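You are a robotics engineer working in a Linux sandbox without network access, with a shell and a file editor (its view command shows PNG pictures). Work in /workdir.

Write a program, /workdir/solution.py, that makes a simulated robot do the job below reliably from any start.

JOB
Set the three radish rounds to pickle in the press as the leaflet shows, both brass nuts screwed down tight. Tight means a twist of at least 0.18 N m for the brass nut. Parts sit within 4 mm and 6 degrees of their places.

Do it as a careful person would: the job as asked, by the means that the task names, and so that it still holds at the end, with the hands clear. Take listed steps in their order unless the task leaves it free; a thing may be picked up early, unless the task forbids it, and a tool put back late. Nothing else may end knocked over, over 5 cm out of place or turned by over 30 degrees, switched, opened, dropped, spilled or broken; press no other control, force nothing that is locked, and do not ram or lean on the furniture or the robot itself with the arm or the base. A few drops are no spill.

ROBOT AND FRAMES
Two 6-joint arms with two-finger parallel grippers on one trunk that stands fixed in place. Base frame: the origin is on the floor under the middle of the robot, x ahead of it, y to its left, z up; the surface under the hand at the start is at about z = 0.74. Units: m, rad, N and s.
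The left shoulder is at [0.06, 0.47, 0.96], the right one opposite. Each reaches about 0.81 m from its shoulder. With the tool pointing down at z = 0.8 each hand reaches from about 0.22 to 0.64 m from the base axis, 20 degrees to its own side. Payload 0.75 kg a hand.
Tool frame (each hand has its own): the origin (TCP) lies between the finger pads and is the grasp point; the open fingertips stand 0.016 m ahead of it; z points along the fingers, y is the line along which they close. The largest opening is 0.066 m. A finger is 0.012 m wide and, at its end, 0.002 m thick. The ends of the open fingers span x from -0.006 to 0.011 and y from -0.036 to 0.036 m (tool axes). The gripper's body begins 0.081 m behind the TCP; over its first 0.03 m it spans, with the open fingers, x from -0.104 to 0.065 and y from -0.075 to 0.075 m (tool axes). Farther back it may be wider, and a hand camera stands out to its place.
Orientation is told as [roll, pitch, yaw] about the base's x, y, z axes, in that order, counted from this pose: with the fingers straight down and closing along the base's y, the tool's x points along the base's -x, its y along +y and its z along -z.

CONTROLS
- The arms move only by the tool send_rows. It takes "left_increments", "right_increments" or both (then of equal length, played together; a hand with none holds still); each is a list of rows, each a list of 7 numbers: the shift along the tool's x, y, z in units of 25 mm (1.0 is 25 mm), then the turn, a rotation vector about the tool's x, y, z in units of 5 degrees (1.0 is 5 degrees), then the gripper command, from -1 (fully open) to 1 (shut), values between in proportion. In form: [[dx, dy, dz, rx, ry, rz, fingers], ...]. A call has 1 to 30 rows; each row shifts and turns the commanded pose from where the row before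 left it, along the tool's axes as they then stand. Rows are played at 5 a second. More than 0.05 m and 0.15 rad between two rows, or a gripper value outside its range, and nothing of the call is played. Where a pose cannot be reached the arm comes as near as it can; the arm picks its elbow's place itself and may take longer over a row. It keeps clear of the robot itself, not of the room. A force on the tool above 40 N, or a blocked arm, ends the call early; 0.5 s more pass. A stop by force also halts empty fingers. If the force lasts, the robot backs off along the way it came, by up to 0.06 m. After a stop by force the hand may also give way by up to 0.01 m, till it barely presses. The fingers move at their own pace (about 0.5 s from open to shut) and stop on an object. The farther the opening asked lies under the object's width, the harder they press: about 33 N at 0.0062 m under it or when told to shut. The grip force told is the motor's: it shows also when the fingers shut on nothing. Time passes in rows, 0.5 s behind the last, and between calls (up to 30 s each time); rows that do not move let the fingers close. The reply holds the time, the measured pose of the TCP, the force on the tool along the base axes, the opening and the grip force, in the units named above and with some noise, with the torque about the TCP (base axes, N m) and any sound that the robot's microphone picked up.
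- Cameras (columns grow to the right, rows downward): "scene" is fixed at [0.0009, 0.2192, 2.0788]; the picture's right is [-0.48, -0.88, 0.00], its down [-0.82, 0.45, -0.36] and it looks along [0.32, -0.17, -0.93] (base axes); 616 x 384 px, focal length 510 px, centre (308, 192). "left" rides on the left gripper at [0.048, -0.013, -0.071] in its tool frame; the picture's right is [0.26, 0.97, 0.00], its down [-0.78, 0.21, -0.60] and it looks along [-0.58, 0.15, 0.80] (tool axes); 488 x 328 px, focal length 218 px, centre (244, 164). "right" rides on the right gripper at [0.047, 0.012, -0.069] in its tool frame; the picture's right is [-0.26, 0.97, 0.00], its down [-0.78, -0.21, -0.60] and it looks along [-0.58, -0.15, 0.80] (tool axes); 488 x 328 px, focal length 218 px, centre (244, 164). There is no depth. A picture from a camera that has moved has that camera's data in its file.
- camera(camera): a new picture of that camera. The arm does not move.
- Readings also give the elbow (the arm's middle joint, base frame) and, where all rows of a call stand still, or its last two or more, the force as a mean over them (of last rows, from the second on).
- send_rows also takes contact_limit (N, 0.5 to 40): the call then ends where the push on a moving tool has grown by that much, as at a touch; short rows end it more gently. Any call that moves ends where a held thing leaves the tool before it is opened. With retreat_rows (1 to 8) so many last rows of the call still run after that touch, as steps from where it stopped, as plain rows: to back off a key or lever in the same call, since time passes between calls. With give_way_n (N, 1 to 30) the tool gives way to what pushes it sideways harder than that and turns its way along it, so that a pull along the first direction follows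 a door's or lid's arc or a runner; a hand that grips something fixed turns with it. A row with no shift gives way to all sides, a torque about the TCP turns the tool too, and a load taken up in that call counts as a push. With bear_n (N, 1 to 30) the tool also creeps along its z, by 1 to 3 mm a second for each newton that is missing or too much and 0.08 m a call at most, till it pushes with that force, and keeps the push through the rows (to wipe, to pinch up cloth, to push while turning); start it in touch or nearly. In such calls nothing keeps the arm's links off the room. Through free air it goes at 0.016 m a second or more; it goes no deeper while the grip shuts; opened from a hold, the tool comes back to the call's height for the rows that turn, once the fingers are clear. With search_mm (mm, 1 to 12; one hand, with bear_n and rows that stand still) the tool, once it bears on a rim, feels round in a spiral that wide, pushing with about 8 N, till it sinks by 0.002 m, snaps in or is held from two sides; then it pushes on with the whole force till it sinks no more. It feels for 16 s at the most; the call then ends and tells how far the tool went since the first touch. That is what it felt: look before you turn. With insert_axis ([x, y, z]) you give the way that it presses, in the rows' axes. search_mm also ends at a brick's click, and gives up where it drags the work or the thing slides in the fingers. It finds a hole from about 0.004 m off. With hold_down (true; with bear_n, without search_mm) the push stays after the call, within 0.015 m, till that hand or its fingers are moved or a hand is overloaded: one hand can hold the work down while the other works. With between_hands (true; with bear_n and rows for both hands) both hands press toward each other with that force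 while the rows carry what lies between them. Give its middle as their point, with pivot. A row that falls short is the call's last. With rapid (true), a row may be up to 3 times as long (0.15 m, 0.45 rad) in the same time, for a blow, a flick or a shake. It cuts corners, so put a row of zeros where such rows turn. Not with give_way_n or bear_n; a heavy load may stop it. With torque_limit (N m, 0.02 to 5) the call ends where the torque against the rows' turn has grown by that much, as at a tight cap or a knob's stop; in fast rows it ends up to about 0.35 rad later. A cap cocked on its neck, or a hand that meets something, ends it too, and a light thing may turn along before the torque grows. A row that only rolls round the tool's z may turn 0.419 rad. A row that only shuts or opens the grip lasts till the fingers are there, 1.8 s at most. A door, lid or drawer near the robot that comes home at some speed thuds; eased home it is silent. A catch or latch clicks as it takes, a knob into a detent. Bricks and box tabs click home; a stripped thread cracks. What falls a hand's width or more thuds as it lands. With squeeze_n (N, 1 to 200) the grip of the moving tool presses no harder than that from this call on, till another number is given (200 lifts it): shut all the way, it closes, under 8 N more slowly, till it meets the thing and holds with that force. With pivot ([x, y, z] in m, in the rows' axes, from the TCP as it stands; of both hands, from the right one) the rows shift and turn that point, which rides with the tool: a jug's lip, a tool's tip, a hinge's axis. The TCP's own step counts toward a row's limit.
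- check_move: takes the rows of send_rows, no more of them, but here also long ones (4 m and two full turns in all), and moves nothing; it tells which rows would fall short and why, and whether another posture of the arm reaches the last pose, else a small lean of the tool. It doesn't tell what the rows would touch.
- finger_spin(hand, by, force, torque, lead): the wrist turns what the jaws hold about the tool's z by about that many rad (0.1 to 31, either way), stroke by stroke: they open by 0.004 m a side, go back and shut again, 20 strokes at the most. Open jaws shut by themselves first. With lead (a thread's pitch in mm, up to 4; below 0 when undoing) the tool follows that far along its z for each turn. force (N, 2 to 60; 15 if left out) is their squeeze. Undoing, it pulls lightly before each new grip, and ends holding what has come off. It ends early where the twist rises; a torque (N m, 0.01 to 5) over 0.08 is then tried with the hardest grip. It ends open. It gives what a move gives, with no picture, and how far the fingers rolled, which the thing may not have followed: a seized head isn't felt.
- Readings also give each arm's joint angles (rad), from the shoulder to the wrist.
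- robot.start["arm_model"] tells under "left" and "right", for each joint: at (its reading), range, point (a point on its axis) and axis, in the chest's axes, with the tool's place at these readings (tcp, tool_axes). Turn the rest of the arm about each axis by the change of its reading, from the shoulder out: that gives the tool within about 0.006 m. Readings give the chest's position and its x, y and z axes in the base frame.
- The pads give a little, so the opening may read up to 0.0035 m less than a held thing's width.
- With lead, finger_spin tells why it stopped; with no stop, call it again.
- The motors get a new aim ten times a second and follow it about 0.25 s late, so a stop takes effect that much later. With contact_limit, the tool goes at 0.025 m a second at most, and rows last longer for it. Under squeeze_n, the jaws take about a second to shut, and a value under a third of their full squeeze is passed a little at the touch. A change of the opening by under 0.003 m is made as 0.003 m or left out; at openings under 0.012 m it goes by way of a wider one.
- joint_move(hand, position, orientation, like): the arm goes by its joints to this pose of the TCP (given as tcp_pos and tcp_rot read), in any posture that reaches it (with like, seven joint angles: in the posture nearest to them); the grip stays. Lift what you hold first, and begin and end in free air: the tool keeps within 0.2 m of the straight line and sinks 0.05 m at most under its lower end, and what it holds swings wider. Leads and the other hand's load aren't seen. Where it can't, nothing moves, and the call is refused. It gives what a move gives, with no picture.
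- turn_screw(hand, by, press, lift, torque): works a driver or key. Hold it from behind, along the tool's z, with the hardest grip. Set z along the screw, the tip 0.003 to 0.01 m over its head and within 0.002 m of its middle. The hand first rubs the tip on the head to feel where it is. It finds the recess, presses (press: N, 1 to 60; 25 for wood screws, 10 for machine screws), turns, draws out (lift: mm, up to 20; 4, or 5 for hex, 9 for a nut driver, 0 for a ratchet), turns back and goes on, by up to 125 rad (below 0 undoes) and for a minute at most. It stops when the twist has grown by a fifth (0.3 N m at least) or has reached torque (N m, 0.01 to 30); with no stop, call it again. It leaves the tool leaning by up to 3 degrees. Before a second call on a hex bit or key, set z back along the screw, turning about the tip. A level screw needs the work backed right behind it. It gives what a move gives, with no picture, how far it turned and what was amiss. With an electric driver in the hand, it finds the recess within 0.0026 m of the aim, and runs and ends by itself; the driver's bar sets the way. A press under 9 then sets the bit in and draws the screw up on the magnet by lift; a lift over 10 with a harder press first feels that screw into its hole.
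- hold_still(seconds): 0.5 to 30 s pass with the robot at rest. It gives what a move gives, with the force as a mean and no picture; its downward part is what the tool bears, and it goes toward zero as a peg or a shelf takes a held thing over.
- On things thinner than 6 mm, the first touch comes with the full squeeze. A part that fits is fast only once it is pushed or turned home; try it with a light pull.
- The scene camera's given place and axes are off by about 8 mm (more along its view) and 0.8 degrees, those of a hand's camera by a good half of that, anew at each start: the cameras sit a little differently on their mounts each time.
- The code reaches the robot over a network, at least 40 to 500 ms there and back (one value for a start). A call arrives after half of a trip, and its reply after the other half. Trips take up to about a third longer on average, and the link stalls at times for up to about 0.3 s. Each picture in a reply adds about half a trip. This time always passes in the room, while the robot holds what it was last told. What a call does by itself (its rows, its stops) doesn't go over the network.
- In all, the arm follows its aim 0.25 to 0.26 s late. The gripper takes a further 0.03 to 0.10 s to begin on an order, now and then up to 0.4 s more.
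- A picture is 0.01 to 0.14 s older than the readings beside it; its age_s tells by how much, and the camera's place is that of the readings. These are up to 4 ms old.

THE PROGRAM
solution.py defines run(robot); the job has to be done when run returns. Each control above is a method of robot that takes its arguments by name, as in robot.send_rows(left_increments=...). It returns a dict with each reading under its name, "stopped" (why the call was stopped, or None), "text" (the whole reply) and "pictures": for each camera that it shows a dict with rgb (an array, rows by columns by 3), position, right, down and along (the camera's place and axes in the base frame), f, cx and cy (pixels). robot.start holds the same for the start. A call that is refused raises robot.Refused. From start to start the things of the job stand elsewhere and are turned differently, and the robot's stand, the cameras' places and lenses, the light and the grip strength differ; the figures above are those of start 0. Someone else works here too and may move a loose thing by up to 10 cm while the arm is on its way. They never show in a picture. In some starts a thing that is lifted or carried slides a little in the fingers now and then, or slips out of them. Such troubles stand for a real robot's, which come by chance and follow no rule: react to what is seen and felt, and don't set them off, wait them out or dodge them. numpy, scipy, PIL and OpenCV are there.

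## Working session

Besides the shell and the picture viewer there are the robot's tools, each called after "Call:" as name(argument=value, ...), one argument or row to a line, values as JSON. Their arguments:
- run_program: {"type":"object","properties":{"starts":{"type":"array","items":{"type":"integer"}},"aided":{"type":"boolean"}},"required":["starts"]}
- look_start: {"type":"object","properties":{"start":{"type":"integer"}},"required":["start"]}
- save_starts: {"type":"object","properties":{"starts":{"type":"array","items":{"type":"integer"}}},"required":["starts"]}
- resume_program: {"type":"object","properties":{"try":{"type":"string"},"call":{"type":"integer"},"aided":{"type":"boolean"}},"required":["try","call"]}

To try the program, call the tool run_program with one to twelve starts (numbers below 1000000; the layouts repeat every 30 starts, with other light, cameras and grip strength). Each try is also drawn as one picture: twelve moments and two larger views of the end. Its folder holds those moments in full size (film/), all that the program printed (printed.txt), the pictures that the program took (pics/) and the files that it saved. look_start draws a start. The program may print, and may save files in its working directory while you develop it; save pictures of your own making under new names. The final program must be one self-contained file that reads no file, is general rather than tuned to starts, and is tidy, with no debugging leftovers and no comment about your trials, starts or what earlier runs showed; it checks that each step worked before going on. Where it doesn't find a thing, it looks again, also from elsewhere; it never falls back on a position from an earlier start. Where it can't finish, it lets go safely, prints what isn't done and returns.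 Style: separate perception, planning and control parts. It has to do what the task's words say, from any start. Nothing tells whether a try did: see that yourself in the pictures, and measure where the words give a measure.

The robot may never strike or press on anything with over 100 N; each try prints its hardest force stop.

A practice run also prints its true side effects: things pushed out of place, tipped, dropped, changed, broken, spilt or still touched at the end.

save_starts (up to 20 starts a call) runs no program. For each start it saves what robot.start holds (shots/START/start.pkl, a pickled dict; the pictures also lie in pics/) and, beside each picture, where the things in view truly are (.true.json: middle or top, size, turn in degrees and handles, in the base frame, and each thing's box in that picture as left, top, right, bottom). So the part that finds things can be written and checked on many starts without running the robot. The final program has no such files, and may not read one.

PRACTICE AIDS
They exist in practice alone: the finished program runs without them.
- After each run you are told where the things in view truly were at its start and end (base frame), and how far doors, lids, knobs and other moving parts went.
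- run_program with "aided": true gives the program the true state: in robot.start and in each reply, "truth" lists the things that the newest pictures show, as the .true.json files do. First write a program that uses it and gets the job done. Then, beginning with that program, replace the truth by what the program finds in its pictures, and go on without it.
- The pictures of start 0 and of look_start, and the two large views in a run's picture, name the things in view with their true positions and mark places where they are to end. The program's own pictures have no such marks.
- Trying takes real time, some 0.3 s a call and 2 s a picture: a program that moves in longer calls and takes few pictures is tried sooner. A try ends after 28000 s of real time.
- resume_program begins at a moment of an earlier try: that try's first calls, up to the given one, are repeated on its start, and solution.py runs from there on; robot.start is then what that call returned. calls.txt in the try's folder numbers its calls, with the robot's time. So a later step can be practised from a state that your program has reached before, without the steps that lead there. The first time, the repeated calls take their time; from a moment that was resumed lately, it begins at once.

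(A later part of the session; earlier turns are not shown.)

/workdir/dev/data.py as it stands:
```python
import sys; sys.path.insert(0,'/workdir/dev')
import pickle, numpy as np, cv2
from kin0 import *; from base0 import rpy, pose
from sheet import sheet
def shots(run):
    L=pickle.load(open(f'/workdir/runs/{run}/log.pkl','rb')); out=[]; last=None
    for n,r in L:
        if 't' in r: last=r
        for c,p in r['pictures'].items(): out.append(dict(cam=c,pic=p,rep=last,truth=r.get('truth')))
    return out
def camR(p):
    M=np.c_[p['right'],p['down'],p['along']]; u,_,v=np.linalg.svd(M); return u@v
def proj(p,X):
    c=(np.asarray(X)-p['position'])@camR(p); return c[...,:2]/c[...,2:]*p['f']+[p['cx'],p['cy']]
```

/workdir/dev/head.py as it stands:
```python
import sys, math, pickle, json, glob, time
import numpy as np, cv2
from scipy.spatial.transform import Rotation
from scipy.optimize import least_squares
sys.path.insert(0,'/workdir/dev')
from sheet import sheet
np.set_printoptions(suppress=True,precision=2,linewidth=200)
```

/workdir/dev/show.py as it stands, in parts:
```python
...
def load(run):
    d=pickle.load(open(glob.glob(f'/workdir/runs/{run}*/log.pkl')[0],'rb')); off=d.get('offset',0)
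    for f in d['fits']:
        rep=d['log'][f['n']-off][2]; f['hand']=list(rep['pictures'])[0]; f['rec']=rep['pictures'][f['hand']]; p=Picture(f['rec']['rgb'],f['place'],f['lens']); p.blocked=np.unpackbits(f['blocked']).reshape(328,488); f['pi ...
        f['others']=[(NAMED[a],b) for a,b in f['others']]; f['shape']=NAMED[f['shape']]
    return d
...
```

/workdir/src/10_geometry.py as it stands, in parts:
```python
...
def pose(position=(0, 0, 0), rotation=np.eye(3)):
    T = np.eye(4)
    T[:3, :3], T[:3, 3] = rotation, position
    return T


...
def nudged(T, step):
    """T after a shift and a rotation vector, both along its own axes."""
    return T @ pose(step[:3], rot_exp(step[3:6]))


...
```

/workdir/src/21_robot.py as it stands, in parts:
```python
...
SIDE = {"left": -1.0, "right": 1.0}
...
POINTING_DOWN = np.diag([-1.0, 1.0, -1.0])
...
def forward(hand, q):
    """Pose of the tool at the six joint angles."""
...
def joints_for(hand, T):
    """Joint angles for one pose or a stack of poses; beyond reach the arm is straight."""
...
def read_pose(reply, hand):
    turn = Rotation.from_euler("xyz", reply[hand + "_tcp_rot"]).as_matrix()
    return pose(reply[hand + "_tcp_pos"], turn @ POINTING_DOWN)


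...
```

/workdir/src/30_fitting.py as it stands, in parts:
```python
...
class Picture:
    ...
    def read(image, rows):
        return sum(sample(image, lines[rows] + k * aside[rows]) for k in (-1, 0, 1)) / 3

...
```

View /workdir/tmp/a.png

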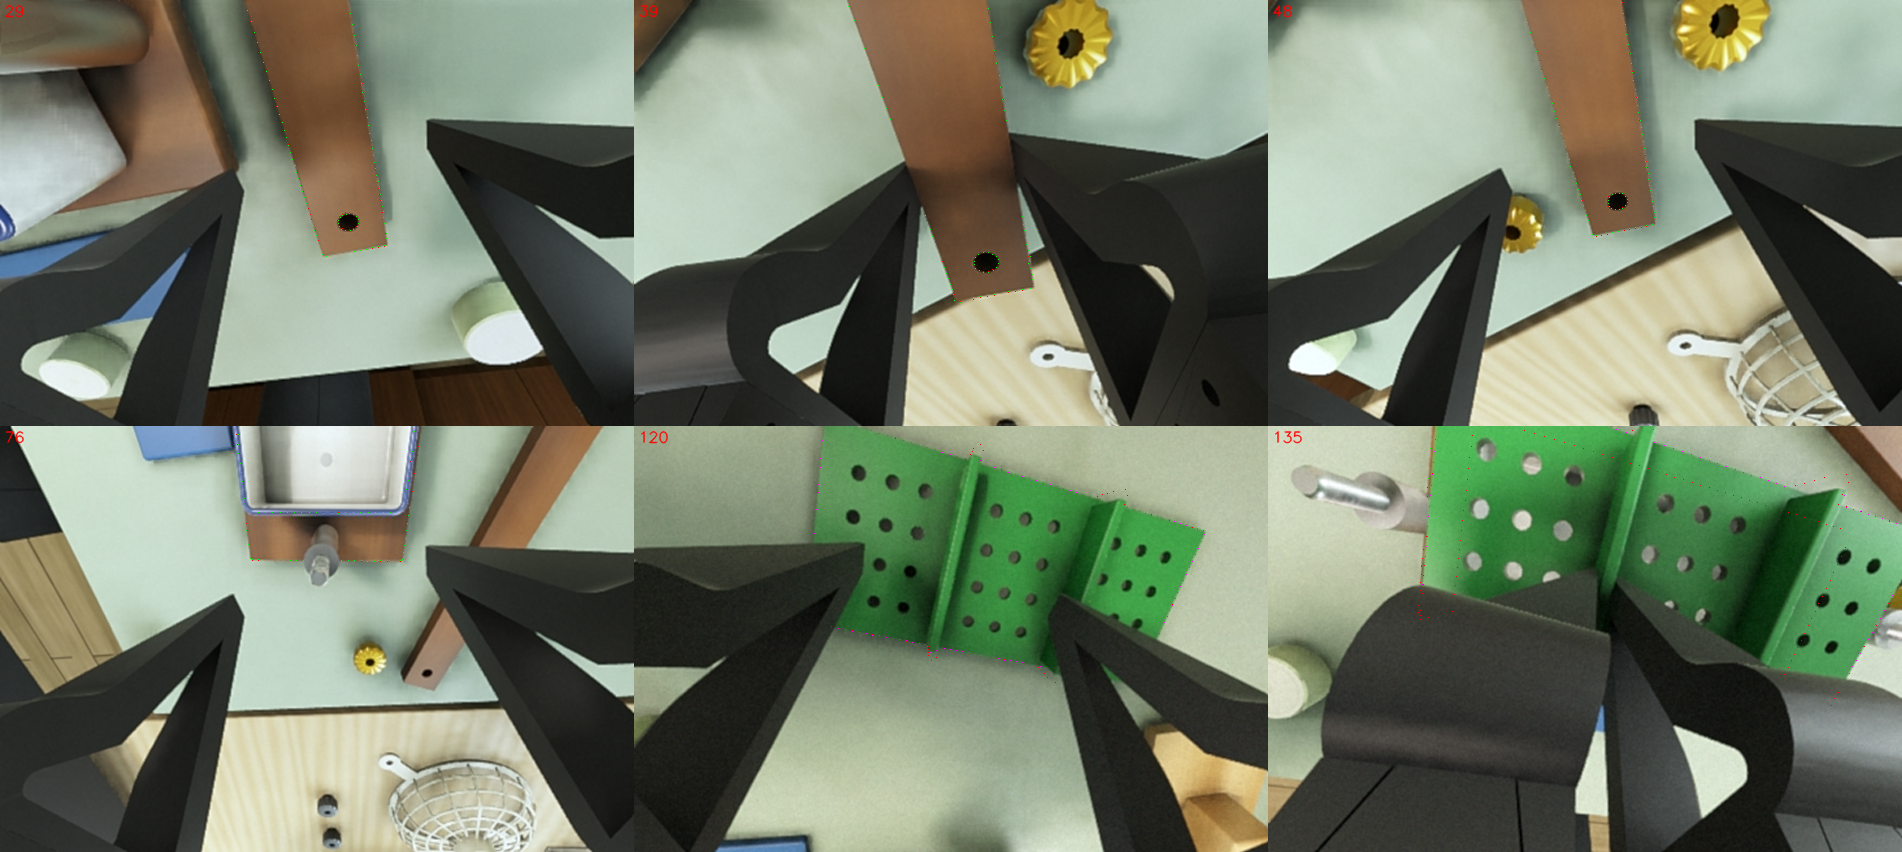

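```bash
cd /workdir && cat > dev/trace.py <<'E'
exec(open('/workdir/dev/lib.py').read())
def trace(run,a,b):
    d=pickle.load(open(glob.glob(f'/workdir/runs/{run}*/log.pkl')[0],'rb')); off=d.get('offset',0); cmd={h:read_pose(d['log'][0][2],h) for h in SIDE}; last={}
    for n,(name,kw,rep) in enumerate(d['log']):
        n+=off
        for h in SIDE:
            if name=='joint_move' and kw['hand']==h: cmd[h]=pose(kw['position'],Rotation.from_euler('xyz',kw['orientation']).as_matrix()@POINTING_DOWN)
            elif name=='send_rows' and h+'_increments' in kw:
                for r in kw[h+'_increments']: cmd[h]=nudged(cmd[h],np.r_[np.array(r[:3])*.025,np.radians(r[3:6])*5])
            elif not(name=='finger_spin' and kw['hand']==h): continue
            q=joints_for(h,read_pose(rep,h)); c=joints_for(h,cmd[h]); T=forward(h,q+d['errors'][h][:6])
            if a<=n<=b and h in last: print(n,h[0],len(kw.get(h+'_increments',[])),'daim',((c-last[h][0])*1e3).round().astype(int),'dq',((q-last[h][1])*1e3).round().astype(int),'lag',((c-q)*1e3).round().astype(int),(T[:3,3]*1e3).round(1),'F',np.round(rep[h+'_ft_force']).astype(int),rep['stopped'] or '')
            last[h]=(c,q)
if __name__=='__main__': trace(sys.argv[1],int(sys.argv[2]),int(sys.argv[3]))
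E
python dev/trace.py 015 118 133; python dev/trace.py 015 56 68
```

```text
119 l 5 daim [   0   71   63  -21 -114   56] dq [  -1   67   66  -21 -124   54] lag [-4 -5 -5 -4  6  5] [487.  308.7 796.7] F [ 1 -1  2] 
121 l 1 daim [0 0 0 0 0 0] dq [ 0  2 -1 -4  2  6] lag [-4 -8 -4  0  5 -1] [487.1 309.3 796.1] F [0 0 1] 
122 l 3 daim [  0  28 -13  -1 -14   6] dq [ -1  29  -4   3 -10   2] lag [ -4  -8 -13  -4   0   3] [485.3 309.8 783.4] F [-3  2  2] 
123 l 3 daim [  0  26   0 -10 -30  16] dq [  0  27  -3  -6 -25   9] lag [-3 -9 -9 -8 -4 10] [486.7 309.4 771.5] F [-2  2  0] 
124 l 2 daim [  0  16  10  -8 -20  15] dq [  0   8   0  -9 -19  15] lag [-4 -1  1 -7 -5 11] [489.3 308.5 767.8] F [-2 -1  6] 
125 l 2 daim [ 0  7  2  4  0 -5] dq [ 1  0  1 -3 -1  4] lag [-4  5  2  0 -4  1] [489.4 308.6 767.5] F [ 0 -1  9] 
126 l 2 daim [ 0  7  2  4  2 -4] dq [ 0 -1  2 -1 -3  1] lag [-4 13  2  5  0 -4] [489.5 308.7 767.4] F [-1 -2 13] 
127 l 2 daim [ 0  7  0  5  4 -5] dq [ 0  5 -9  2 12 -5] lag [-4 15 11  9 -7 -4] [489.6 308.8 767.3] F [-2 -1 18] 
128 l 2 daim [  0   0  14   1 -15   5] dq [ 0 -1  2  0 -3  0] lag [ -4  16  23  10 -18   1] [489.6 308.8 767.2] F [ 2 -2 20] 
129 l 2 daim [  0   0  14   1 -13   1] dq [ -2  -9  16  -1 -22   0] lag [ -2  24  21  12 -10   2] [489.6 309.2 767.2] F [ 1 -1 23] 
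130 l 2 daim [  0  12 -16  11  16 -10] dq [-1  3 -7  6 10 -9] lag [ 0 33 12 18 -4  0] [489.6 309.2 767.2] F [ 0  0 22] 
131 l 1 daim [0 0 0 0 0 0] dq [ 1  1  0  6 15 -1] lag [ -1  32  12  11 -20   1] [486.4 309.9 767.3] F [-5  0 28] 
132 l 5 daim [  0 -77  -3  14  61 -28] dq [  0 -10   5  29  39 -27] lag [ -1 -35   4  -4   2  -1] [477.4 311.5 770.6] F [ 2 -2 -3] 
133 l 30 daim [  422    60  -523    48   105 -1068] dq [  414    32  -513    49   110 -1072] lag [ 8 -7 -6 -4 -2  4] [458.1  45.5 892. ] F [0 0 0] 
56 r 1 daim [0 0 0 0 0 0] dq [ 0  2 10  1 -7 -1] lag [  8 -13  -8  -4   0   9] [479.8 -64.3 892.7] F [2 2 1] 
57 r 3 daim [  0  12  18  -6 -23  11] dq [  0   9   4  -2 -14  11] lag [  8 -11   5  -7  -8   9] [481.1 -63.7 886.2] F [0 0 1] 
58 r 3 daim [  1   7  26  -3 -25   2] dq [  3   6  31  -9 -28   6] lag [ 6 -9  0 -1 -6  4] [479.6 -65.2 873.3] F [1 1 2] 
59 r 3 daim [ -8  11  20   6 -32   0] dq [  0   5  28   4 -39   1] lag [-2 -4 -8  0  1  3] [479.3 -64.  862.1] F [0 0 2] 
60 r 3 daim [ -1  15  11   0 -21   1] dq [  0  15  13  -1 -23   3] lag [ -4  -4 -10   2   3   2] [479.3 -64.3 849.7] F [0 2 0] 
61 r 3 daim [ -1  13  15   0 -29   2] dq [  0  14  16   0 -25   0] lag [ -5  -4 -11   2  -1   3] [478.7 -65.  836.9] F [-1  0  0] 
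62 r 2 daim [ -1   3   5   0 -14   3] dq [-2 10  1 -1 -3  0] lag [ -4 -11  -6   2 -12   6] [478.8 -66.5 830.7] F [-4 -4  1] 
63 r 1 daim [0 0 0 0 0 0] dq [-2  0  1  6 -1  0] lag [ -2 -11  -7  -3 -11   7] [479.  -66.8 830.4] F [-4 -4  3] 
64 r 6 daim [ -31 -152  262   -4 -128  -20] dq [  -6 -132  253   -1 -148   -9] lag [-27 -31   2  -7   9  -4] [462.7 -86.5 830.7] F [ 7 12 -2] 
65 r 4 daim [-27 -24  46   3 -24 -26] dq [ -9 -21  41   9 -21 -27] lag [-45 -34   8 -13   6  -3] [461.1 -92.8 830.5] F [ 4 12 -1] 
66 r 3 daim [-21  -3   6   2  -4 -22] dq [ -9  -8  14   8  -4 -25] lag [-58 -29   0 -19   6   0] [461.6 -97.  830.7] F [ 2 12 -1] 
67 r 2 daim [ 57  10 -10  20 -17   5] dq [ 1  2 -3  0  1  0] lag [ -1 -21  -7   1 -13   4] [461.7 -96.5 830.5] F [-2 -2 -3] 
68 r 1 daim [0 0 0 0 0 0] dq [ 0  1 -2  2 -9  0] lag [ -1 -22  -6  -1  -4   4] [463.1 -94.7 830.6] F [2 1 0] 
```

```bash
cd /workdir; ls; wc -l src/* dev/*; cat dev/build.sh; cat src/00_head* src/10_geometry* src/20_parts*
```

```text
__pycache__
dev
pics
runs
shots
solution.py
src
start0
tmp
    15 src/00_head.py
   103 src/10_geometry.py
   170 src/20_parts.py
    87 src/21_robot.py
   214 src/30_fitting.py
   125 src/31_calibration.py
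   241 src/32_survey.py
    60 src/40_poses.py
    87 src/41_room.py
    54 src/42_grips.py
   234 src/43_planner.py
   159 src/50_arm.py
    91 src/60_bench.py
   142 src/61_skills.py
    42 src/70_job.py
    36 dev/base0.py
    47 dev/bot1.py
     3 dev/build.sh
    12 dev/c1.py
    14 dev/data.py
    36 dev/design.py
    71 dev/fing.py
    73 dev/fit0.py
    42 dev/fmask.py
     7 dev/head.py
     9 dev/j1.py
    34 dev/kin0.py
    19 dev/lay.py
    19 dev/lib.py
    28 dev/m1.py
    13 dev/m2.py
    45 dev/p1.py
    55 dev/rec.py
    15 dev/s1.py
     8 dev/s2.py
    13 dev/sheet.py
    15 dev/show.py
    25 dev/t1.py
    24 dev/t2.py
    42 dev/t3.py
    20 dev/t4.py
    46 dev/t5.py
    36 dev/t6.py
    14 dev/t7.py
    14 dev/trace.py
  2659 total
#!/bin/bash
# usage: build.sh [dev file]  -> solution.py (src + optional dev tail)
cd /workdir; cat src/*.py "$@" > solution.py; python -m py_compile solution.py && wc -l solution.py
"""Assemble the pickle press: grid, three radish rounds, plate, cross bar and two nuts.

The file has five parts: geometry, models, perception, planning and control, and the job,
which strings them together in the order of the leaflet.
"""
import functools
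import itertools
import math
from collections import namedtuple

import cv2
import numpy as np
from scipy.spatial.transform import Rotation


# ======================================================================================
# Geometry: poses are 4 x 4 matrices, lengths are in metres
# ======================================================================================

MM = 0.001
UP = np.array([0.0, 0.0, 1.0])
TABLE_Z = 0.74


def rot_y(a):
    c, s = math.cos(a), math.sin(a)
    return np.array([[c, 0.0, s], [0.0, 1.0, 0.0], [-s, 0.0, c]])


def rot_z(a):
    c, s = math.cos(a), math.sin(a)
    return np.array([[c, -s, 0.0], [s, c, 0.0], [0.0, 0.0, 1.0]])


def rot_exp(vector):
    return cv2.Rodrigues(np.array(vector, float))[0]


def rot_log(matrix):
    return Rotation.from_matrix(matrix).as_rotvec()


def pose(position=(0, 0, 0), rotation=np.eye(3)):
    T = np.eye(4)
    T[:3, :3], T[:3, 3] = rotation, position
    return T


def flat_pose(x, y, yaw, z=TABLE_Z):
    return pose((x, y, z), rot_z(yaw))


def turn_pose(yaw):
    return pose(rotation=rot_z(yaw))


def inverse(T):
    return pose(-T[:3, :3].T @ T[:3, 3], T[:3, :3].T)


def apply(T, points):
    return np.asarray(points) @ T[:3, :3].T + T[:3, 3]


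def apply_all(poses, points):
    return points @ poses[:, :3, :3].transpose(0, 2, 1) + poses[:, None, :3, 3]


def shifted(T, offset):
    """One pose or a stack of poses, moved by one offset or a stack of offsets."""
    change = np.zeros((*np.shape(offset)[:-1], 4, 4))
    change[..., :3, 3] = offset
    return T + change


def raised(T, height):
    return shifted(T, height * UP)


def nudged(T, step):
    """T after a shift and a rotation vector, both along its own axes."""
    return T @ pose(step[:3], rot_exp(step[3:6]))


def difference(A, B):
    """The step for which nudged(A, step) is B."""
    D = inverse(A) @ B
    return np.r_[D[:3, 3], rot_log(D[:3, :3])]


def blend(A, B, share):
    return nudged(A, share * difference(A, B))


def yaw_of(T):
    return math.atan2(T[1, 0], T[0, 0])


def tilt_of(T):
    return math.acos(min(1.0, max(-1.0, T[2, 2])))


def wrap(angle, period=2 * math.pi):
    return (angle + period / 2) % period - period / 2


def unit(vectors):
    vectors = np.asarray(vectors, float)
    return vectors / np.maximum(np.linalg.norm(vectors, axis=-1, keepdims=True), 1e-12)


def heading(angle):
    return np.array([math.cos(angle), math.sin(angle), 0.0])


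def spread(shift_mm, turn_deg):
    """Covariance of a pose, along its own axes, from its standard deviations."""
    return np.diag(np.r_[np.ones(3) * shift_mm * MM, np.radians(np.ones(3) * turn_deg)] ** 2)


# ======================================================================================
# Models: the parts (sizes in mm, origin in the middle of the underside, x lengthwise)
# ======================================================================================

OUTLINE, MARK, RIDGE = range(3)

# A cue is a weighted sum of log colours, clipped to a range, that is high on the thing.
CUES = {
    "blue": ((-0.5, -0.5, 1.0), -0.3, 1.0),
    "brown": ((1.0, -1.0, 0.0), 0.0, 0.5),
    "green": ((-0.5, 1.0, -0.5), 0.1, 0.7),
    "tan": ((1.0, -0.3, -0.7), 0.03, 0.5),
    "gold": ((0.5, 0.3, -0.8), 0.2, 1.0),
    "white": ((0.3, 0.0, 1.2), 5.0, 9.0),
    "light": ((0.4, 0.4, 0.2), 0.0, 9.0),
    "dark": ((-0.4, -0.4, -0.2), -9.0, 0.0),
}
CUE_NAMES = list(CUES)
SLAB_AXES = np.array([[1, 0, 0], [0, 1, 0], [0, 0, 1], [1, 1, 0], [1, -1, 0]], float)
SLAB_AXES /= np.linalg.norm(SLAB_AXES, axis=1, keepdims=True)


def rectangle(length, width, spacing, margin=1.5):
    """Points round a rectangle, and their outward normals."""
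    points, normals = [], []
    for (nx, ny), (reach, span) in zip(((1, 0), (0, 1), (-1, 0), (0, -1)),
                                       itertools.cycle(((length, width), (width, length)))):
        run = max(span / 2 - margin, 0)
        for along in np.linspace(-run, run, 1 + round(2 * run / spacing)):
            points.append((nx * reach / 2 - ny * along, ny * reach / 2 + nx * along, 0))
            normals.append((nx, ny, 0))
    return np.array(points, float), np.array(normals, float)


def circle(diameter, count):
    normals = np.array([heading(2 * math.pi * k / count) for k in range(count)])
    return normals * diameter / 2, normals


class Shape:
    """Upright blocks and drums, with the edges by which a camera can place them."""

    def __init__(self, name, symmetry):
        self.name = name
        self.symmetry = symmetry  # turn about z that leaves it the same; 0 if it is round
        self.centres, self.slabs, self.footprints, self._edges = [], [], [], []

    def line(self, points, tangents, face, other, cue, kind, solid=-1):
        tags = np.tile([CUE_NAMES.index(cue), kind, solid], (len(points), 1))
        columns = np.broadcast_arrays(points * MM, tangents, face, other)
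        self._edges.append(np.hstack([*columns, tags]))

    def _solid(self, at, height, slabs, corners, walls, ring, cue):
        at, index = np.array(at, float), len(self.centres)
        self.centres.append((at + UP * height / 2) * MM)
        self.slabs.append(np.array(slabs) * MM)
        self.footprints.append(np.vstack([corners + at, corners + at + UP * height]) * MM)
        if cue is None:
            return
        points, normals = ring
        for level, face in ((0, -UP), (height, UP)):
            self.line(points + at + UP * level, np.cross(UP, normals), face, normals,
                      cue, OUTLINE, index)
        rise = np.arange(2.5, height - 2, 3.5)[:, None] * UP
        for k, corner in enumerate(corners):
            self.line(corner + at + rise, UP, walls[k], walls[(k + 1) % len(walls)],
                      cue, OUTLINE, index)

    def block(self, at, length, width, height, cue=None, spacing=4):
        corners = np.array([[1, 1, 0], [-1, 1, 0], [-1, -1, 0], [1, -1, 0]]) * [length, width, 0]
        slabs = length / 2, width / 2, height / 2, length + width, length + width
        self._solid(at, height, slabs, corners / 2, circle(1, 4)[1],
                    rectangle(length, width, spacing), cue)

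    def drum(self, at, diameter, height, cue=None):
        ring = circle(diameter, 36)
        corners = ring[0] @ rot_z(math.pi / 36).T
        slabs = np.array([diameter, diameter, height, diameter, diameter]) / 2
        self._solid(at, height, slabs, corners, ring[1], ring, cue)

    def patch(self, at, ring, cue, face=UP, solid=0):
        """The border of a level patch on which the cue is high."""
        self.line(ring[0] + at, np.cross(UP, ring[1]), face, ring[1], cue, MARK, solid)

    def top_at(self, point):
        """Height of the highest broad face over a point; 0 beside the shape."""
        within = (np.abs(point - self.centres) < self.slabs[:, :3])[:, :2].all(1)
        within &= self.slabs[:, :2].min(1) > 0.008
        return max((self.centres[:, 2] + self.slabs[:, 2])[within], default=0.0)

    def finish(self):
        table = np.vstack(self._edges)
        self.point, self.tangent, self.face, self.other = np.split(table[:, :12], 4, axis=1)
        self.cue, self.kind, self.solid = table[:, 12:].astype(int).T
        self.centres, self.slabs = np.array(self.centres), np.array(self.slabs)
        self.corners = np.vstack(self.footprints) if self.footprints else self.point
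        self.size = np.ptp(self.corners, axis=0)
        return self


def tub_shape(post=107, rim=(174.1, 85.5, 65.5)):
    shape = Shape("tub", math.pi)
    shape.block((0, 0, 0), 250, 116, 14, "brown", spacing=5)
    for side in (-1, 1):
        shape.block((0, side * 43, 14), 178, 3.5, 52)
        shape.block((side * 87.3, 0, 14), 3.5, 89, 52)
        shape.drum((side * post, 0, 14), 18, 71)
        shape.drum((side * post, 0, 85), 8, 34)
    points, normals = rectangle(rim[0], rim[1], 4, margin=7)
    shape.line(points + UP * rim[2], np.cross(UP, normals), UP, normals, "blue", RIDGE)
    return shape.finish()


def grid_shape(floor=5, rib=(27.5, 3, 78)):
    shape = Shape("grid", math.pi)
    shape.block((0, 0, 0), 166, 78, floor, "green", spacing=3)
    for side in (-1, 1):
        shape.block((side * rib[0], 0, floor), rib[1], rib[2], 23 - floor, "green", spacing=3)
    return shape.finish()


def radish_shape(top=44.5):
    shape = Shape("radish round", 0)
    shape.drum((0, 0, 0), 46, 22)
    shape.patch((0, 0, 22), circle(top, 48), "white")
    shape.patch((0, 0, 0), circle(top, 48), "white", face=-UP)
    return shape.finish()


def plate_shape(slab=10, handle=(70, 22)):
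    shape = Shape("plate", math.pi)
    shape.block((0, 0, 0), 164, 76, slab, "tan", spacing=3)
    shape.block((0, 0, slab), handle[0], handle[1], 40 - slab, "tan", spacing=3)
    return shape.finish()


def bar_shape(post=107, hole=9.5):
    shape = Shape("bar", math.pi)
    shape.block((0, 0, 0), 250, 32, 16, "brown", spacing=3)
    for side in (-1, 1):
        shape.patch((side * post, 0, 16), circle(hole, 16), "dark")
    return shape.finish()


def nut_shape(body=27.5, hole=8.5):
    shape = Shape("nut", 0)
    shape.drum((0, 0, 0), body, 18, "gold")
    shape.patch((0, 0, 18), circle(hole, 20), "dark")
    shape.patch((0, 0, 0), circle(hole, 20), "dark", face=-UP)
    return shape.finish()


def post_shape():
    shape = Shape("post", 0)
    shape.drum((0, 0, 14), 18, 71, "light")
    return shape.finish()


def board_shape():
    shape = Shape("cutting board", math.pi)
    shape.block((0, 0, 0), 200, 66, 6, "blue")
    return shape.finish()


TUB, GRID, RADISH, PLATE = tub_shape(), grid_shape(), radish_shape(), plate_shape()
BAR, NUT, POST, BOARD = bar_shape(), nut_shape(), post_shape(), board_shape()
POST_X = 107 * MM
POST_PLACES = [pose((side * POST_X, 0, 0)) for side in (-1, 1)]
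```

```bash
cd /workdir; cat src/21_robot* src/30_fitting* src/31_calibration*
```

```text
# ======================================================================================
# Models: the arms, the grippers and their cameras
# ======================================================================================

SIDE = {"left": -1.0, "right": 1.0}
SHOULDER = {hand: np.array([0.06, -0.47 * side, 0.96]) for hand, side in SIDE.items()}
UPPER_ARM, ELBOW_SET, FOREARM, HAND_LENGTH = 0.3, 0.06, 0.3, 0.2
POINTING_DOWN = np.diag([-1.0, 1.0, -1.0])
FULL_OPENING = 0.066
FINGERTIP = 0.016


def camera_mount(position_mm, right, along):
    right, along = unit(right), unit(along)
    down = unit(np.cross(along, right))
    return pose(np.array(position_mm) * MM, np.c_[np.cross(down, along), down, along])


CAMERA_MOUNT = {
    "left": camera_mount((48.0, -12.8, -71.6), (0.256, 0.967, 0), (-0.577, 0.153, 0.803)),
    "right": camera_mount((48.0, 12.8, -71.6), (-0.256, 0.967, 0), (-0.577, -0.153, 0.803)),
}

# Two convex hulls that cover a finger; y counts outward from its pad.
FINGER_HULLS = [
    np.array([[8, 1.5, 19.4], [-3.2, 1.5, 19.4], [26, 1.5, -55], [26, 23, -55],
              [-16, 1.5, -55], [-16, 23, -55]]) * MM,
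    np.array([[2, 2, -20], [12, 16, -31], [24, 2, -44], [28, 23, -48], [36, 2, -62],
              [34, 20, -64], [-29, 6, -53], [-17, 25, -58]]) * MM,
]


def forward(hand, q):
    """Pose of the tool at the six joint angles."""
    s = SIDE[hand]
    R = rot_z(s * q[0]) @ rot_y(q[1])
    position = SHOULDER[hand] + R @ [ELBOW_SET, 0.0, UPPER_ARM]
    R = R @ rot_y(q[2])
    position = position + FOREARM * R[:, 2]
    R = R @ rot_z(s * q[3]) @ rot_y(q[4]) @ rot_z(s * q[5])
    return pose(position + HAND_LENGTH * R[:, 2], R)


def wrist_of(T):
    return T[..., :3, 3] - HAND_LENGTH * T[..., :3, 2]


def joints_for(hand, T):
    """Joint angles for one pose or a stack of poses; beyond reach the arm is straight."""
    x, y, z = np.moveaxis(wrist_of(T) - SHOULDER[hand], -1, 0)
    upper, offset = math.hypot(UPPER_ARM, ELBOW_SET), math.atan2(ELBOW_SET, UPPER_ARM)
    cosine = (x * x + y * y + z * z - upper ** 2 - FOREARM ** 2) / (2 * upper * FOREARM)
    bend = np.arccos(np.clip(cosine, -1, 1))
    q1 = np.arctan2(y, x)
    q2 = (np.arctan2(np.hypot(x, y), z) - offset
          - np.arctan2(FOREARM * np.sin(bend), upper + FOREARM * np.cos(bend)))
    q3 = bend + offset
    c1, s1, c2, s2 = np.cos(q1), np.sin(q1), np.cos(q2 + q3), np.sin(q2 + q3)
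    undo = np.array([[c1 * c2, s1 * c2, -s2], [-s1, c1, 0 * c1], [c1 * s2, s1 * s2, c2]])
    M = np.moveaxis(undo, (0, 1), (-2, -1)) @ T[..., :3, :3]
    q4 = np.arctan2(M[..., 1, 2], M[..., 0, 2])
    q5 = np.arccos(np.clip(M[..., 2, 2], -1, 1))
    q6 = np.arctan2(M[..., 2, 1], -M[..., 2, 0])
    s = SIDE[hand]
    return np.stack([s * q1, q2, q3, s * q4, q5, s * q6], axis=-1)


def read_pose(reply, hand):
    turn = Rotation.from_euler("xyz", reply[hand + "_tcp_rot"]).as_matrix()
    return pose(reply[hand + "_tcp_pos"], turn @ POINTING_DOWN)


def finger_shape(opening):
    """Three edges of each finger that stand against the background, in the tool frame."""
    shape = Shape("fingers", 0)
    run = np.linspace(3, 32, 14)[:, None]
    for side in (-1, 1):
        pad = side * (opening / MM / 2 + 1.57)
        front, back = np.array([7.83, pad - side * 0.75, 19.4]), np.array([-3.18, pad, 19.4])
        for points, way, outward in (
                (front + run * [0.243, side * 0.299, -1], (0.243, side * 0.299, -1), (1, side, 0.3)),
                (back + run * [-0.172, 0, -1], (-0.172, 0, -1), (-1, -side, 0.3)),
                (back + np.linspace(2, 9, 6)[:, None] * [1, 0, 0], (1, 0, 0), (0, -side, 1))):
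            shape.line(points, unit(way), -UP, unit(outward), "dark", MARK)
    return shape.finish()


# ======================================================================================
# Perception: fitting a shape to the edges in a picture
# ======================================================================================

Matches = namedtuple("Matches", "index pixel normal tried")
Sighting = namedtuple("Sighting", "pose covariance support count matches")


def sample(image, pixels):
    pixels = pixels.astype(np.float32)
    return cv2.remap(image, pixels[..., 0], pixels[..., 1], cv2.INTER_LINEAR,
                     borderMode=cv2.BORDER_REPLICATE)


class Picture:
    """A picture with the place and lens of its camera."""

    def __init__(self, rgb, place, lens):
        self.rgb = np.asarray(rgb, np.float32)
        self.place, self.lens = place, np.array(lens, float)
        self.blocked = np.zeros(self.rgb.shape[:2], np.uint8)
        self.blocked[:2], self.blocked[-2:], self.blocked[:, :2], self.blocked[:, -2:] = 1, 1, 1, 1
        self._logs, self._cues = np.log(self.rgb + 8), {}

    def cue(self, name):
        if name not in self._cues:
            weights, low, high = CUES[name]
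            self._cues[name] = np.clip(self._logs @ np.float32(weights), low, high)
        return self._cues[name]

    def pixels(self, points):
        """Pixels of points that are given along the camera's axes."""
        return points[..., :2] / np.maximum(points[..., 2:], 0.002) * self.lens[0] + self.lens[1:]

    def project(self, T, points):
        return self.pixels(apply(inverse(self.place) @ T, points))

    def block(self, T, hulls, margin):
        """Leave out the part of the picture that these convex hulls cover."""
        for hull in hulls:
            outline = cv2.convexHull(np.clip(self.project(T, hull), -9000, 9000).astype(np.int32))
            cv2.fillConvexPoly(self.blocked, outline, 1)
            cv2.polylines(self.blocked, [outline], True, 1, 2 * margin)

    def is_clear(self, pixels):
        return sample(self.blocked, pixels.reshape(1, -1, 2)).reshape(pixels.shape[:-1]) == 0


def crossings(shape, origin, targets):
    """Where rays from origin (0) through targets (1) enter and leave each solid."""
    start = (origin - shape.centres) @ SLAB_AXES.T
    pace = ((targets - origin) @ SLAB_AXES.T)[:, None] + 1e-12
    first, second = (-shape.slabs - start) / pace, (shape.slabs - start) / pace
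    return np.minimum(first, second).max(2), np.maximum(first, second).min(2)


def visible_edges(picture, shape, T, others):
    """Indices of the shape's edge points that the picture should show."""
    view = inverse(T) @ picture.place
    eye = view[:3, 3]
    sight = unit(eye - shape.point)
    facing, other = (shape.face * sight).sum(1), (shape.other * sight).sum(1)
    seen = np.where(shape.kind == OUTLINE, facing * other < 0, facing > 0.15)
    seen &= (shape.point - eye) @ view[:3, 2] > 0.02
    seen &= picture.is_clear(picture.project(T, shape.point))
    index = np.flatnonzero(seen)
    if len(shape.centres) and len(index):
        enter, leave = crossings(shape, eye, shape.point[index] + 0.0005 * shape.face[index])
        foreign = np.arange(len(shape.centres)) != shape.solid[index, None]
        before = (enter < 0.97) | (shape.kind[index, None] == OUTLINE)
        index = index[~((enter < leave) & (leave > 0) & foreign & before).any(1)]
    for other_shape, other_pose in others:
        relative = inverse(other_pose) @ T
        enter, leave = crossings(other_shape, apply(relative, eye),
                                 apply(relative, shape.point[index]))
        index = index[~((enter < leave) & (leave > 0) & (enter < 0.97)).any(1)]
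    return index


def edge_frames(picture, shape, T, index):
    """Pixels of edge points, and the directions in which they lead off the thing."""
    points = shape.point[index]
    pixels = picture.project(T, points)
    along = unit(picture.project(T, points + 1e-4 * shape.tangent[index]) - pixels)
    outward = shape.other[index] + shape.face[index] * (shape.kind[index, None] == OUTLINE)
    normals = along[:, ::-1] * [-1, 1]
    flip = ((picture.project(T, points + 1e-4 * outward) - pixels) * normals).sum(1) < 0
    return pixels, np.where(flip[:, None], -normals, normals)


def edge_jacobian(picture, T, points, normals):
    """How far edge points move across their edges (pixels) when T is nudged."""
    relative = inverse(picture.place) @ T
    seen = apply(relative, points)
    depth = np.maximum(seen[:, 2:], 0.002)
    pull = np.c_[normals, -(normals * seen[:, :2]).sum(1, keepdims=True) / depth]
    pull = pull * picture.lens[0] / depth @ relative[:3, :3]
    return np.c_[pull, np.cross(points, pull)]


def smoothed(profiles, sigma):
    return cv2.GaussianBlur(profiles, (int(sigma * 6) | 1, 1), sigma, borderType=cv2.BORDER_REPLICATE)


def edge_profiles(picture, shape, index, pixels, normals, steps):
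    """Strength of each edge point's cue, and the colours, along a line across the edge."""
    lines = pixels[:, None] + steps[:, None] * normals[:, None]
    aside = (normals[:, ::-1] * [-1.2, 1.2])[:, None]

    def read(image, rows):
        return sum(sample(image, lines[rows] + k * aside[rows]) for k in (-1, 0, 1)) / 3

    strength = np.zeros(lines.shape[:2], np.float32)
    for cue in np.unique(shape.cue[index]):
        rows = shape.cue[index] == cue
        values = read(picture.cue(CUE_NAMES[cue]), rows)
        step = -5 * np.gradient(smoothed(values, 1.6), axis=1)
        ridge = 2 * (smoothed(values, 2.5) - smoothed(values, 7))
        strength[rows] = np.where(shape.kind[index][rows, None] == RIDGE, ridge, step)
    covered = (sample(picture.blocked, lines) > 0).astype(np.uint8)
    strength[cv2.dilate(covered, np.ones((1, 5), np.uint8)) > 0] = 0
    return strength, read(picture.rgb, slice(None))


def match_edges(picture, shape, T, covariance, others):
    """Look across each visible edge point, as far as the pose is in doubt, for its edge."""
    index = visible_edges(picture, shape, T, others)
    if not len(index):
        return Matches(index, np.zeros((0, 2)), np.zeros((0, 2)), 0)
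    pixels, normals = edge_frames(picture, shape, T, index)
    J = edge_jacobian(picture, T, shape.point[index], normals)
    doubt = np.clip(np.sqrt(((J @ covariance) * J).sum(1)), 1.0, 12.0)[:, None]
    half = int(5 * doubt.max()) + 10
    steps = np.arange(-half, half + 1) * 0.5
    strength, colours = edge_profiles(picture, shape, index, pixels, normals, steps)
    peaks = (strength >= np.roll(strength, 1, 1)) & (strength >= np.roll(strength, -1, 1))
    peaks &= (strength > 0.07) & (np.abs(steps) <= 2.5 * doubt)
    merit = peaks * np.sqrt(np.abs(strength)) * np.exp(-0.25 * (steps / doubt) ** 2)
    rows = np.flatnonzero(merit.max(1) > 0)
    around = (rows[:, None], merit[rows].argmax(1)[:, None] + np.arange(-4, 5))
    # A step lies where the colour changes fastest, a ridge where the cue is strongest.
    colours, strength = colours[around], strength[around]
    contrast = colours[:, -2:].mean(1) - colours[:, :2].mean(1)
    change = np.gradient((colours * contrast[:, None]).sum(2), axis=1)
    weights = np.where(shape.kind[index[rows], None] == RIDGE, strength, change)
    weights = np.maximum(weights - 0.3 * weights.max(1, keepdims=True), 1e-6)
    offsets = (weights * steps[around[1]]).sum(1) / weights.sum(1)
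    found = pixels[rows] + offsets[:, None] * normals[rows]
    return Matches(index[rows], found, normals[rows], len(index))


def misfit(picture, shape, T, matches):
    gaps = picture.project(T, shape.point[matches.index]) - matches.pixel
    return (gaps * matches.normal).sum(1)


def refine(picture, shape, T, prior, covariance, others, doubt):
    """Pull T onto the edges, with a search that narrows from doubt down to a pixel."""
    stiffness = np.linalg.inv(covariance)
    for share in (1.0, 0.6, 0.35, 0.2, 0.1, 0.03, 0.0):
        matches = match_edges(picture, shape, T, doubt * share ** 2, others)
        points = shape.point[matches.index]
        for _ in range(3):
            J = edge_jacobian(picture, T, points, matches.normal)
            gaps = misfit(picture, shape, T, matches)
            scale = 0.6 + 0.7 * share * np.sqrt(((J @ doubt) * J).sum(1)).clip(0, 12)
            weights = 1 / (scale ** 2 + gaps ** 2)
            information = J.T @ (J * weights[:, None])
            pull = J.T @ (weights * gaps) + stiffness @ difference(prior, T)
            T = nudged(T, -np.linalg.solve(information + stiffness, pull))
    count = int((np.abs(misfit(picture, shape, T, matches)) < 1.3).sum())
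    return Sighting(T, np.linalg.inv(information / 3 + stiffness),
                    count / max(matches.tried, 1), count, matches)


def likely_poses(picture, shape, prior, covariance, others, keep):
    """Among many poses drawn round the prior, those under which most edges show."""
    index = visible_edges(picture, shape, prior, others)
    if len(index) < 8:
        return []
    index = index[::1 + len(index) // 90]
    _, normals = edge_frames(picture, shape, prior, index)
    steps = np.random.default_rng(0).multivariate_normal(np.zeros(6), covariance, 4000) * 1.2
    turns = Rotation.from_rotvec(steps[:, 3:]).as_matrix()
    pixels = picture.project(prior, shape.point[index] @ turns.transpose(0, 2, 1) + steps[:, None, :3])
    scores = np.zeros(pixels.shape[:2])
    for cue, kind in set(zip(shape.cue[index], shape.kind[index] == RIDGE)):
        columns = (shape.cue[index] == cue) & ((shape.kind[index] == RIDGE) == kind)
        image = cv2.GaussianBlur(picture.cue(CUE_NAMES[cue]), (0, 0), 2.5)
        at, across = pixels[:, columns], 4 * normals[columns]
        inner, outer = sample(image, at - across), sample(image, at + across)
        rise = 4 * (sample(image, at) - (inner + outer) / 2) if kind else inner - outer
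        scores[:, columns] = np.clip(rise, -0.1, 0.2)
    totals = (scores * (sample(picture.blocked, pixels) == 0)).sum(1)
    chosen = []
    for k in np.argsort(-totals)[:200]:
        if len(chosen) < keep and all(np.abs(pixels[k] - pixels[j]).mean() > 4 for j in chosen):
            chosen.append(k)
    return [nudged(prior, steps[k]) for k in chosen]


def fit(picture, shape, prior, covariance, others=(), tries=3):
    """The pose near the prior that the picture supports best."""
    sightings = [refine(picture, shape, prior, prior, covariance, others, covariance)]
    for T in likely_poses(picture, shape, prior, covariance, others, tries):
        sightings.append(refine(picture, shape, T, prior, covariance, others, covariance / 6))

    def merit(sighting):
        step = difference(prior, sighting.pose)
        return sighting.count * (0.5 + sighting.support) - step @ np.linalg.solve(covariance, step)

    return max(sightings, key=merit)


# ======================================================================================
# Perception: where the hands and their cameras truly are
# ======================================================================================

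Shot = namedtuple("Shot", "hand rgb lens joints opening")


def told_lens(record):
    return np.array([record["f"], record["cx"] - 0.5, record["cy"] - 0.5])


def told_place(record):
    u, _, v = np.linalg.svd(np.c_[record["right"], record["down"], record["along"]])
    return pose(record["position"], u @ v)


class ArmModel:
    """One arm's errors: six joint offsets, six of the camera's mount, three of its lens."""

    DOUBT = np.r_[[0.05] * 6, [0.004] * 3, [0.008] * 3, 0.012, 1.0, 1.0]
    WOBBLE = spread(0.7, 0.25)  # what the model leaves unexplained, at the camera

    def __init__(self, hand):
        self.hand, self.errors = hand, np.zeros(15)

    @property
    def offsets(self):
        return self.errors[:6]

    @property
    def mount(self):
        return nudged(CAMERA_MOUNT[self.hand], self.errors[6:12])

    def tool(self, joints):
        return forward(self.hand, joints + self.offsets)

    def lens(self, shot):
        return shot.lens * [1 + self.errors[12], 1, 1] + np.r_[0, self.errors[13:]]

    def picture(self, shot):
        tool = self.tool(shot.joints)
        picture = Picture(shot.rgb, tool @ self.mount, self.lens(shot))
        hulls = [(hull + [0, shot.opening / 2, 0]) * [1, side, 1]
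                 for hull in FINGER_HULLS for side in (-1, 1)]
        picture.block(tool, hulls, 4)
        return picture


def carried(covariance, origin, target):
    """A pose covariance along the axes of origin, as it shows at target."""
    T = inverse(target) @ origin
    R = T[:3, :3]
    adjoint = np.block([[R, np.cross(T[:3, 3], R.T).T], [np.zeros((3, 3)), R]])
    return adjoint @ covariance @ adjoint.T


class Calibration:
    """Finds both arms' errors and the tub's place from pictures of the tub and the fingers."""

    TUB_DOUBT = np.array([0.02, 0.02, 0.004, 0.003, 0.003, 0.05])

    def __init__(self, models, tub):
        self.models, self.first_guess = models, tub
        self.views = []
        self.state = np.zeros(36)
        self.doubt = np.r_[ArmModel.DOUBT, ArmModel.DOUBT, self.TUB_DOUBT]
        self.covariance = np.diag(self.doubt ** 2)

    def _adopt(self, state):
        self.models["left"].errors, self.models["right"].errors = state[:15], state[15:30]
        self.tub = nudged(self.first_guess, state[30:])

    def _seen_from(self, shot, shape):
        """Pose of the tub or the fingers along the camera's axes."""
        model = self.models[shot.hand]
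        if shape is not TUB:
            return inverse(model.mount)
        return inverse(model.tool(shot.joints) @ model.mount) @ self.tub

    def _slope(self, function):
        self._adopt(self.state)
        value, columns = function(), []
        for step in np.eye(len(self.state)) * 1e-6:
            self._adopt(self.state + step)
            columns.append((function() - value) / 1e-6)
        self._adopt(self.state)
        return value, np.array(columns).T

    def add(self, shot, shape):
        """Use a picture of the tub or of the fingers; tells whether it showed them."""
        self._adopt(self.state)
        model, expected = self.models[shot.hand], self._seen_from(shot, shape)
        _, J = self._slope(lambda: difference(expected, self._seen_from(shot, shape)))
        doubt = J @ self.covariance @ J.T + carried(4 * ArmModel.WOBBLE, np.eye(4), expected)
        picture = model.picture(shot) if shape is TUB else Picture(shot.rgb, None, model.lens(shot))
        picture.place = np.eye(4)
        sighting = fit(picture, shape, expected, doubt, tries=8)
        if sighting.support < 0.55 or sighting.count < (60 if shape is TUB else 35):
            return False
        self.views.append((shot, shape, picture, sighting.matches))
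        self._solve()
        return True

    def _misfit(self, shot, shape, picture, matches):
        picture.lens = self.models[shot.hand].lens(shot)
        return misfit(picture, shape, self._seen_from(shot, shape), matches)

    def _solve(self):
        for _ in range(4):
            normal, pull = np.diag(self.doubt ** -2), self.state / self.doubt ** 2
            for view in self.views:
                shot, shape, picture, matches = view
                gaps, J = self._slope(lambda view=view: self._misfit(*view))
                T = self._seen_from(shot, shape)
                K = edge_jacobian(picture, T, shape.point[matches.index], matches.normal)
                wobble = carried(ArmModel.WOBBLE, np.eye(4), T) if shape is TUB else spread(0.6, 0.3)
                rest = gaps - K @ np.linalg.solve(K.T @ K + 0.1 * np.linalg.inv(wobble), K.T @ gaps)
                noise = np.diag(0.3 + 3 * rest ** 2) + K @ wobble @ K.T
                weighted = np.linalg.solve(noise, J)
                normal, pull = normal + J.T @ weighted, pull + weighted.T @ gaps
            self.covariance = np.linalg.inv(normal)
            self.state = self.state - self.covariance @ pull
        self._adopt(self.state)
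```

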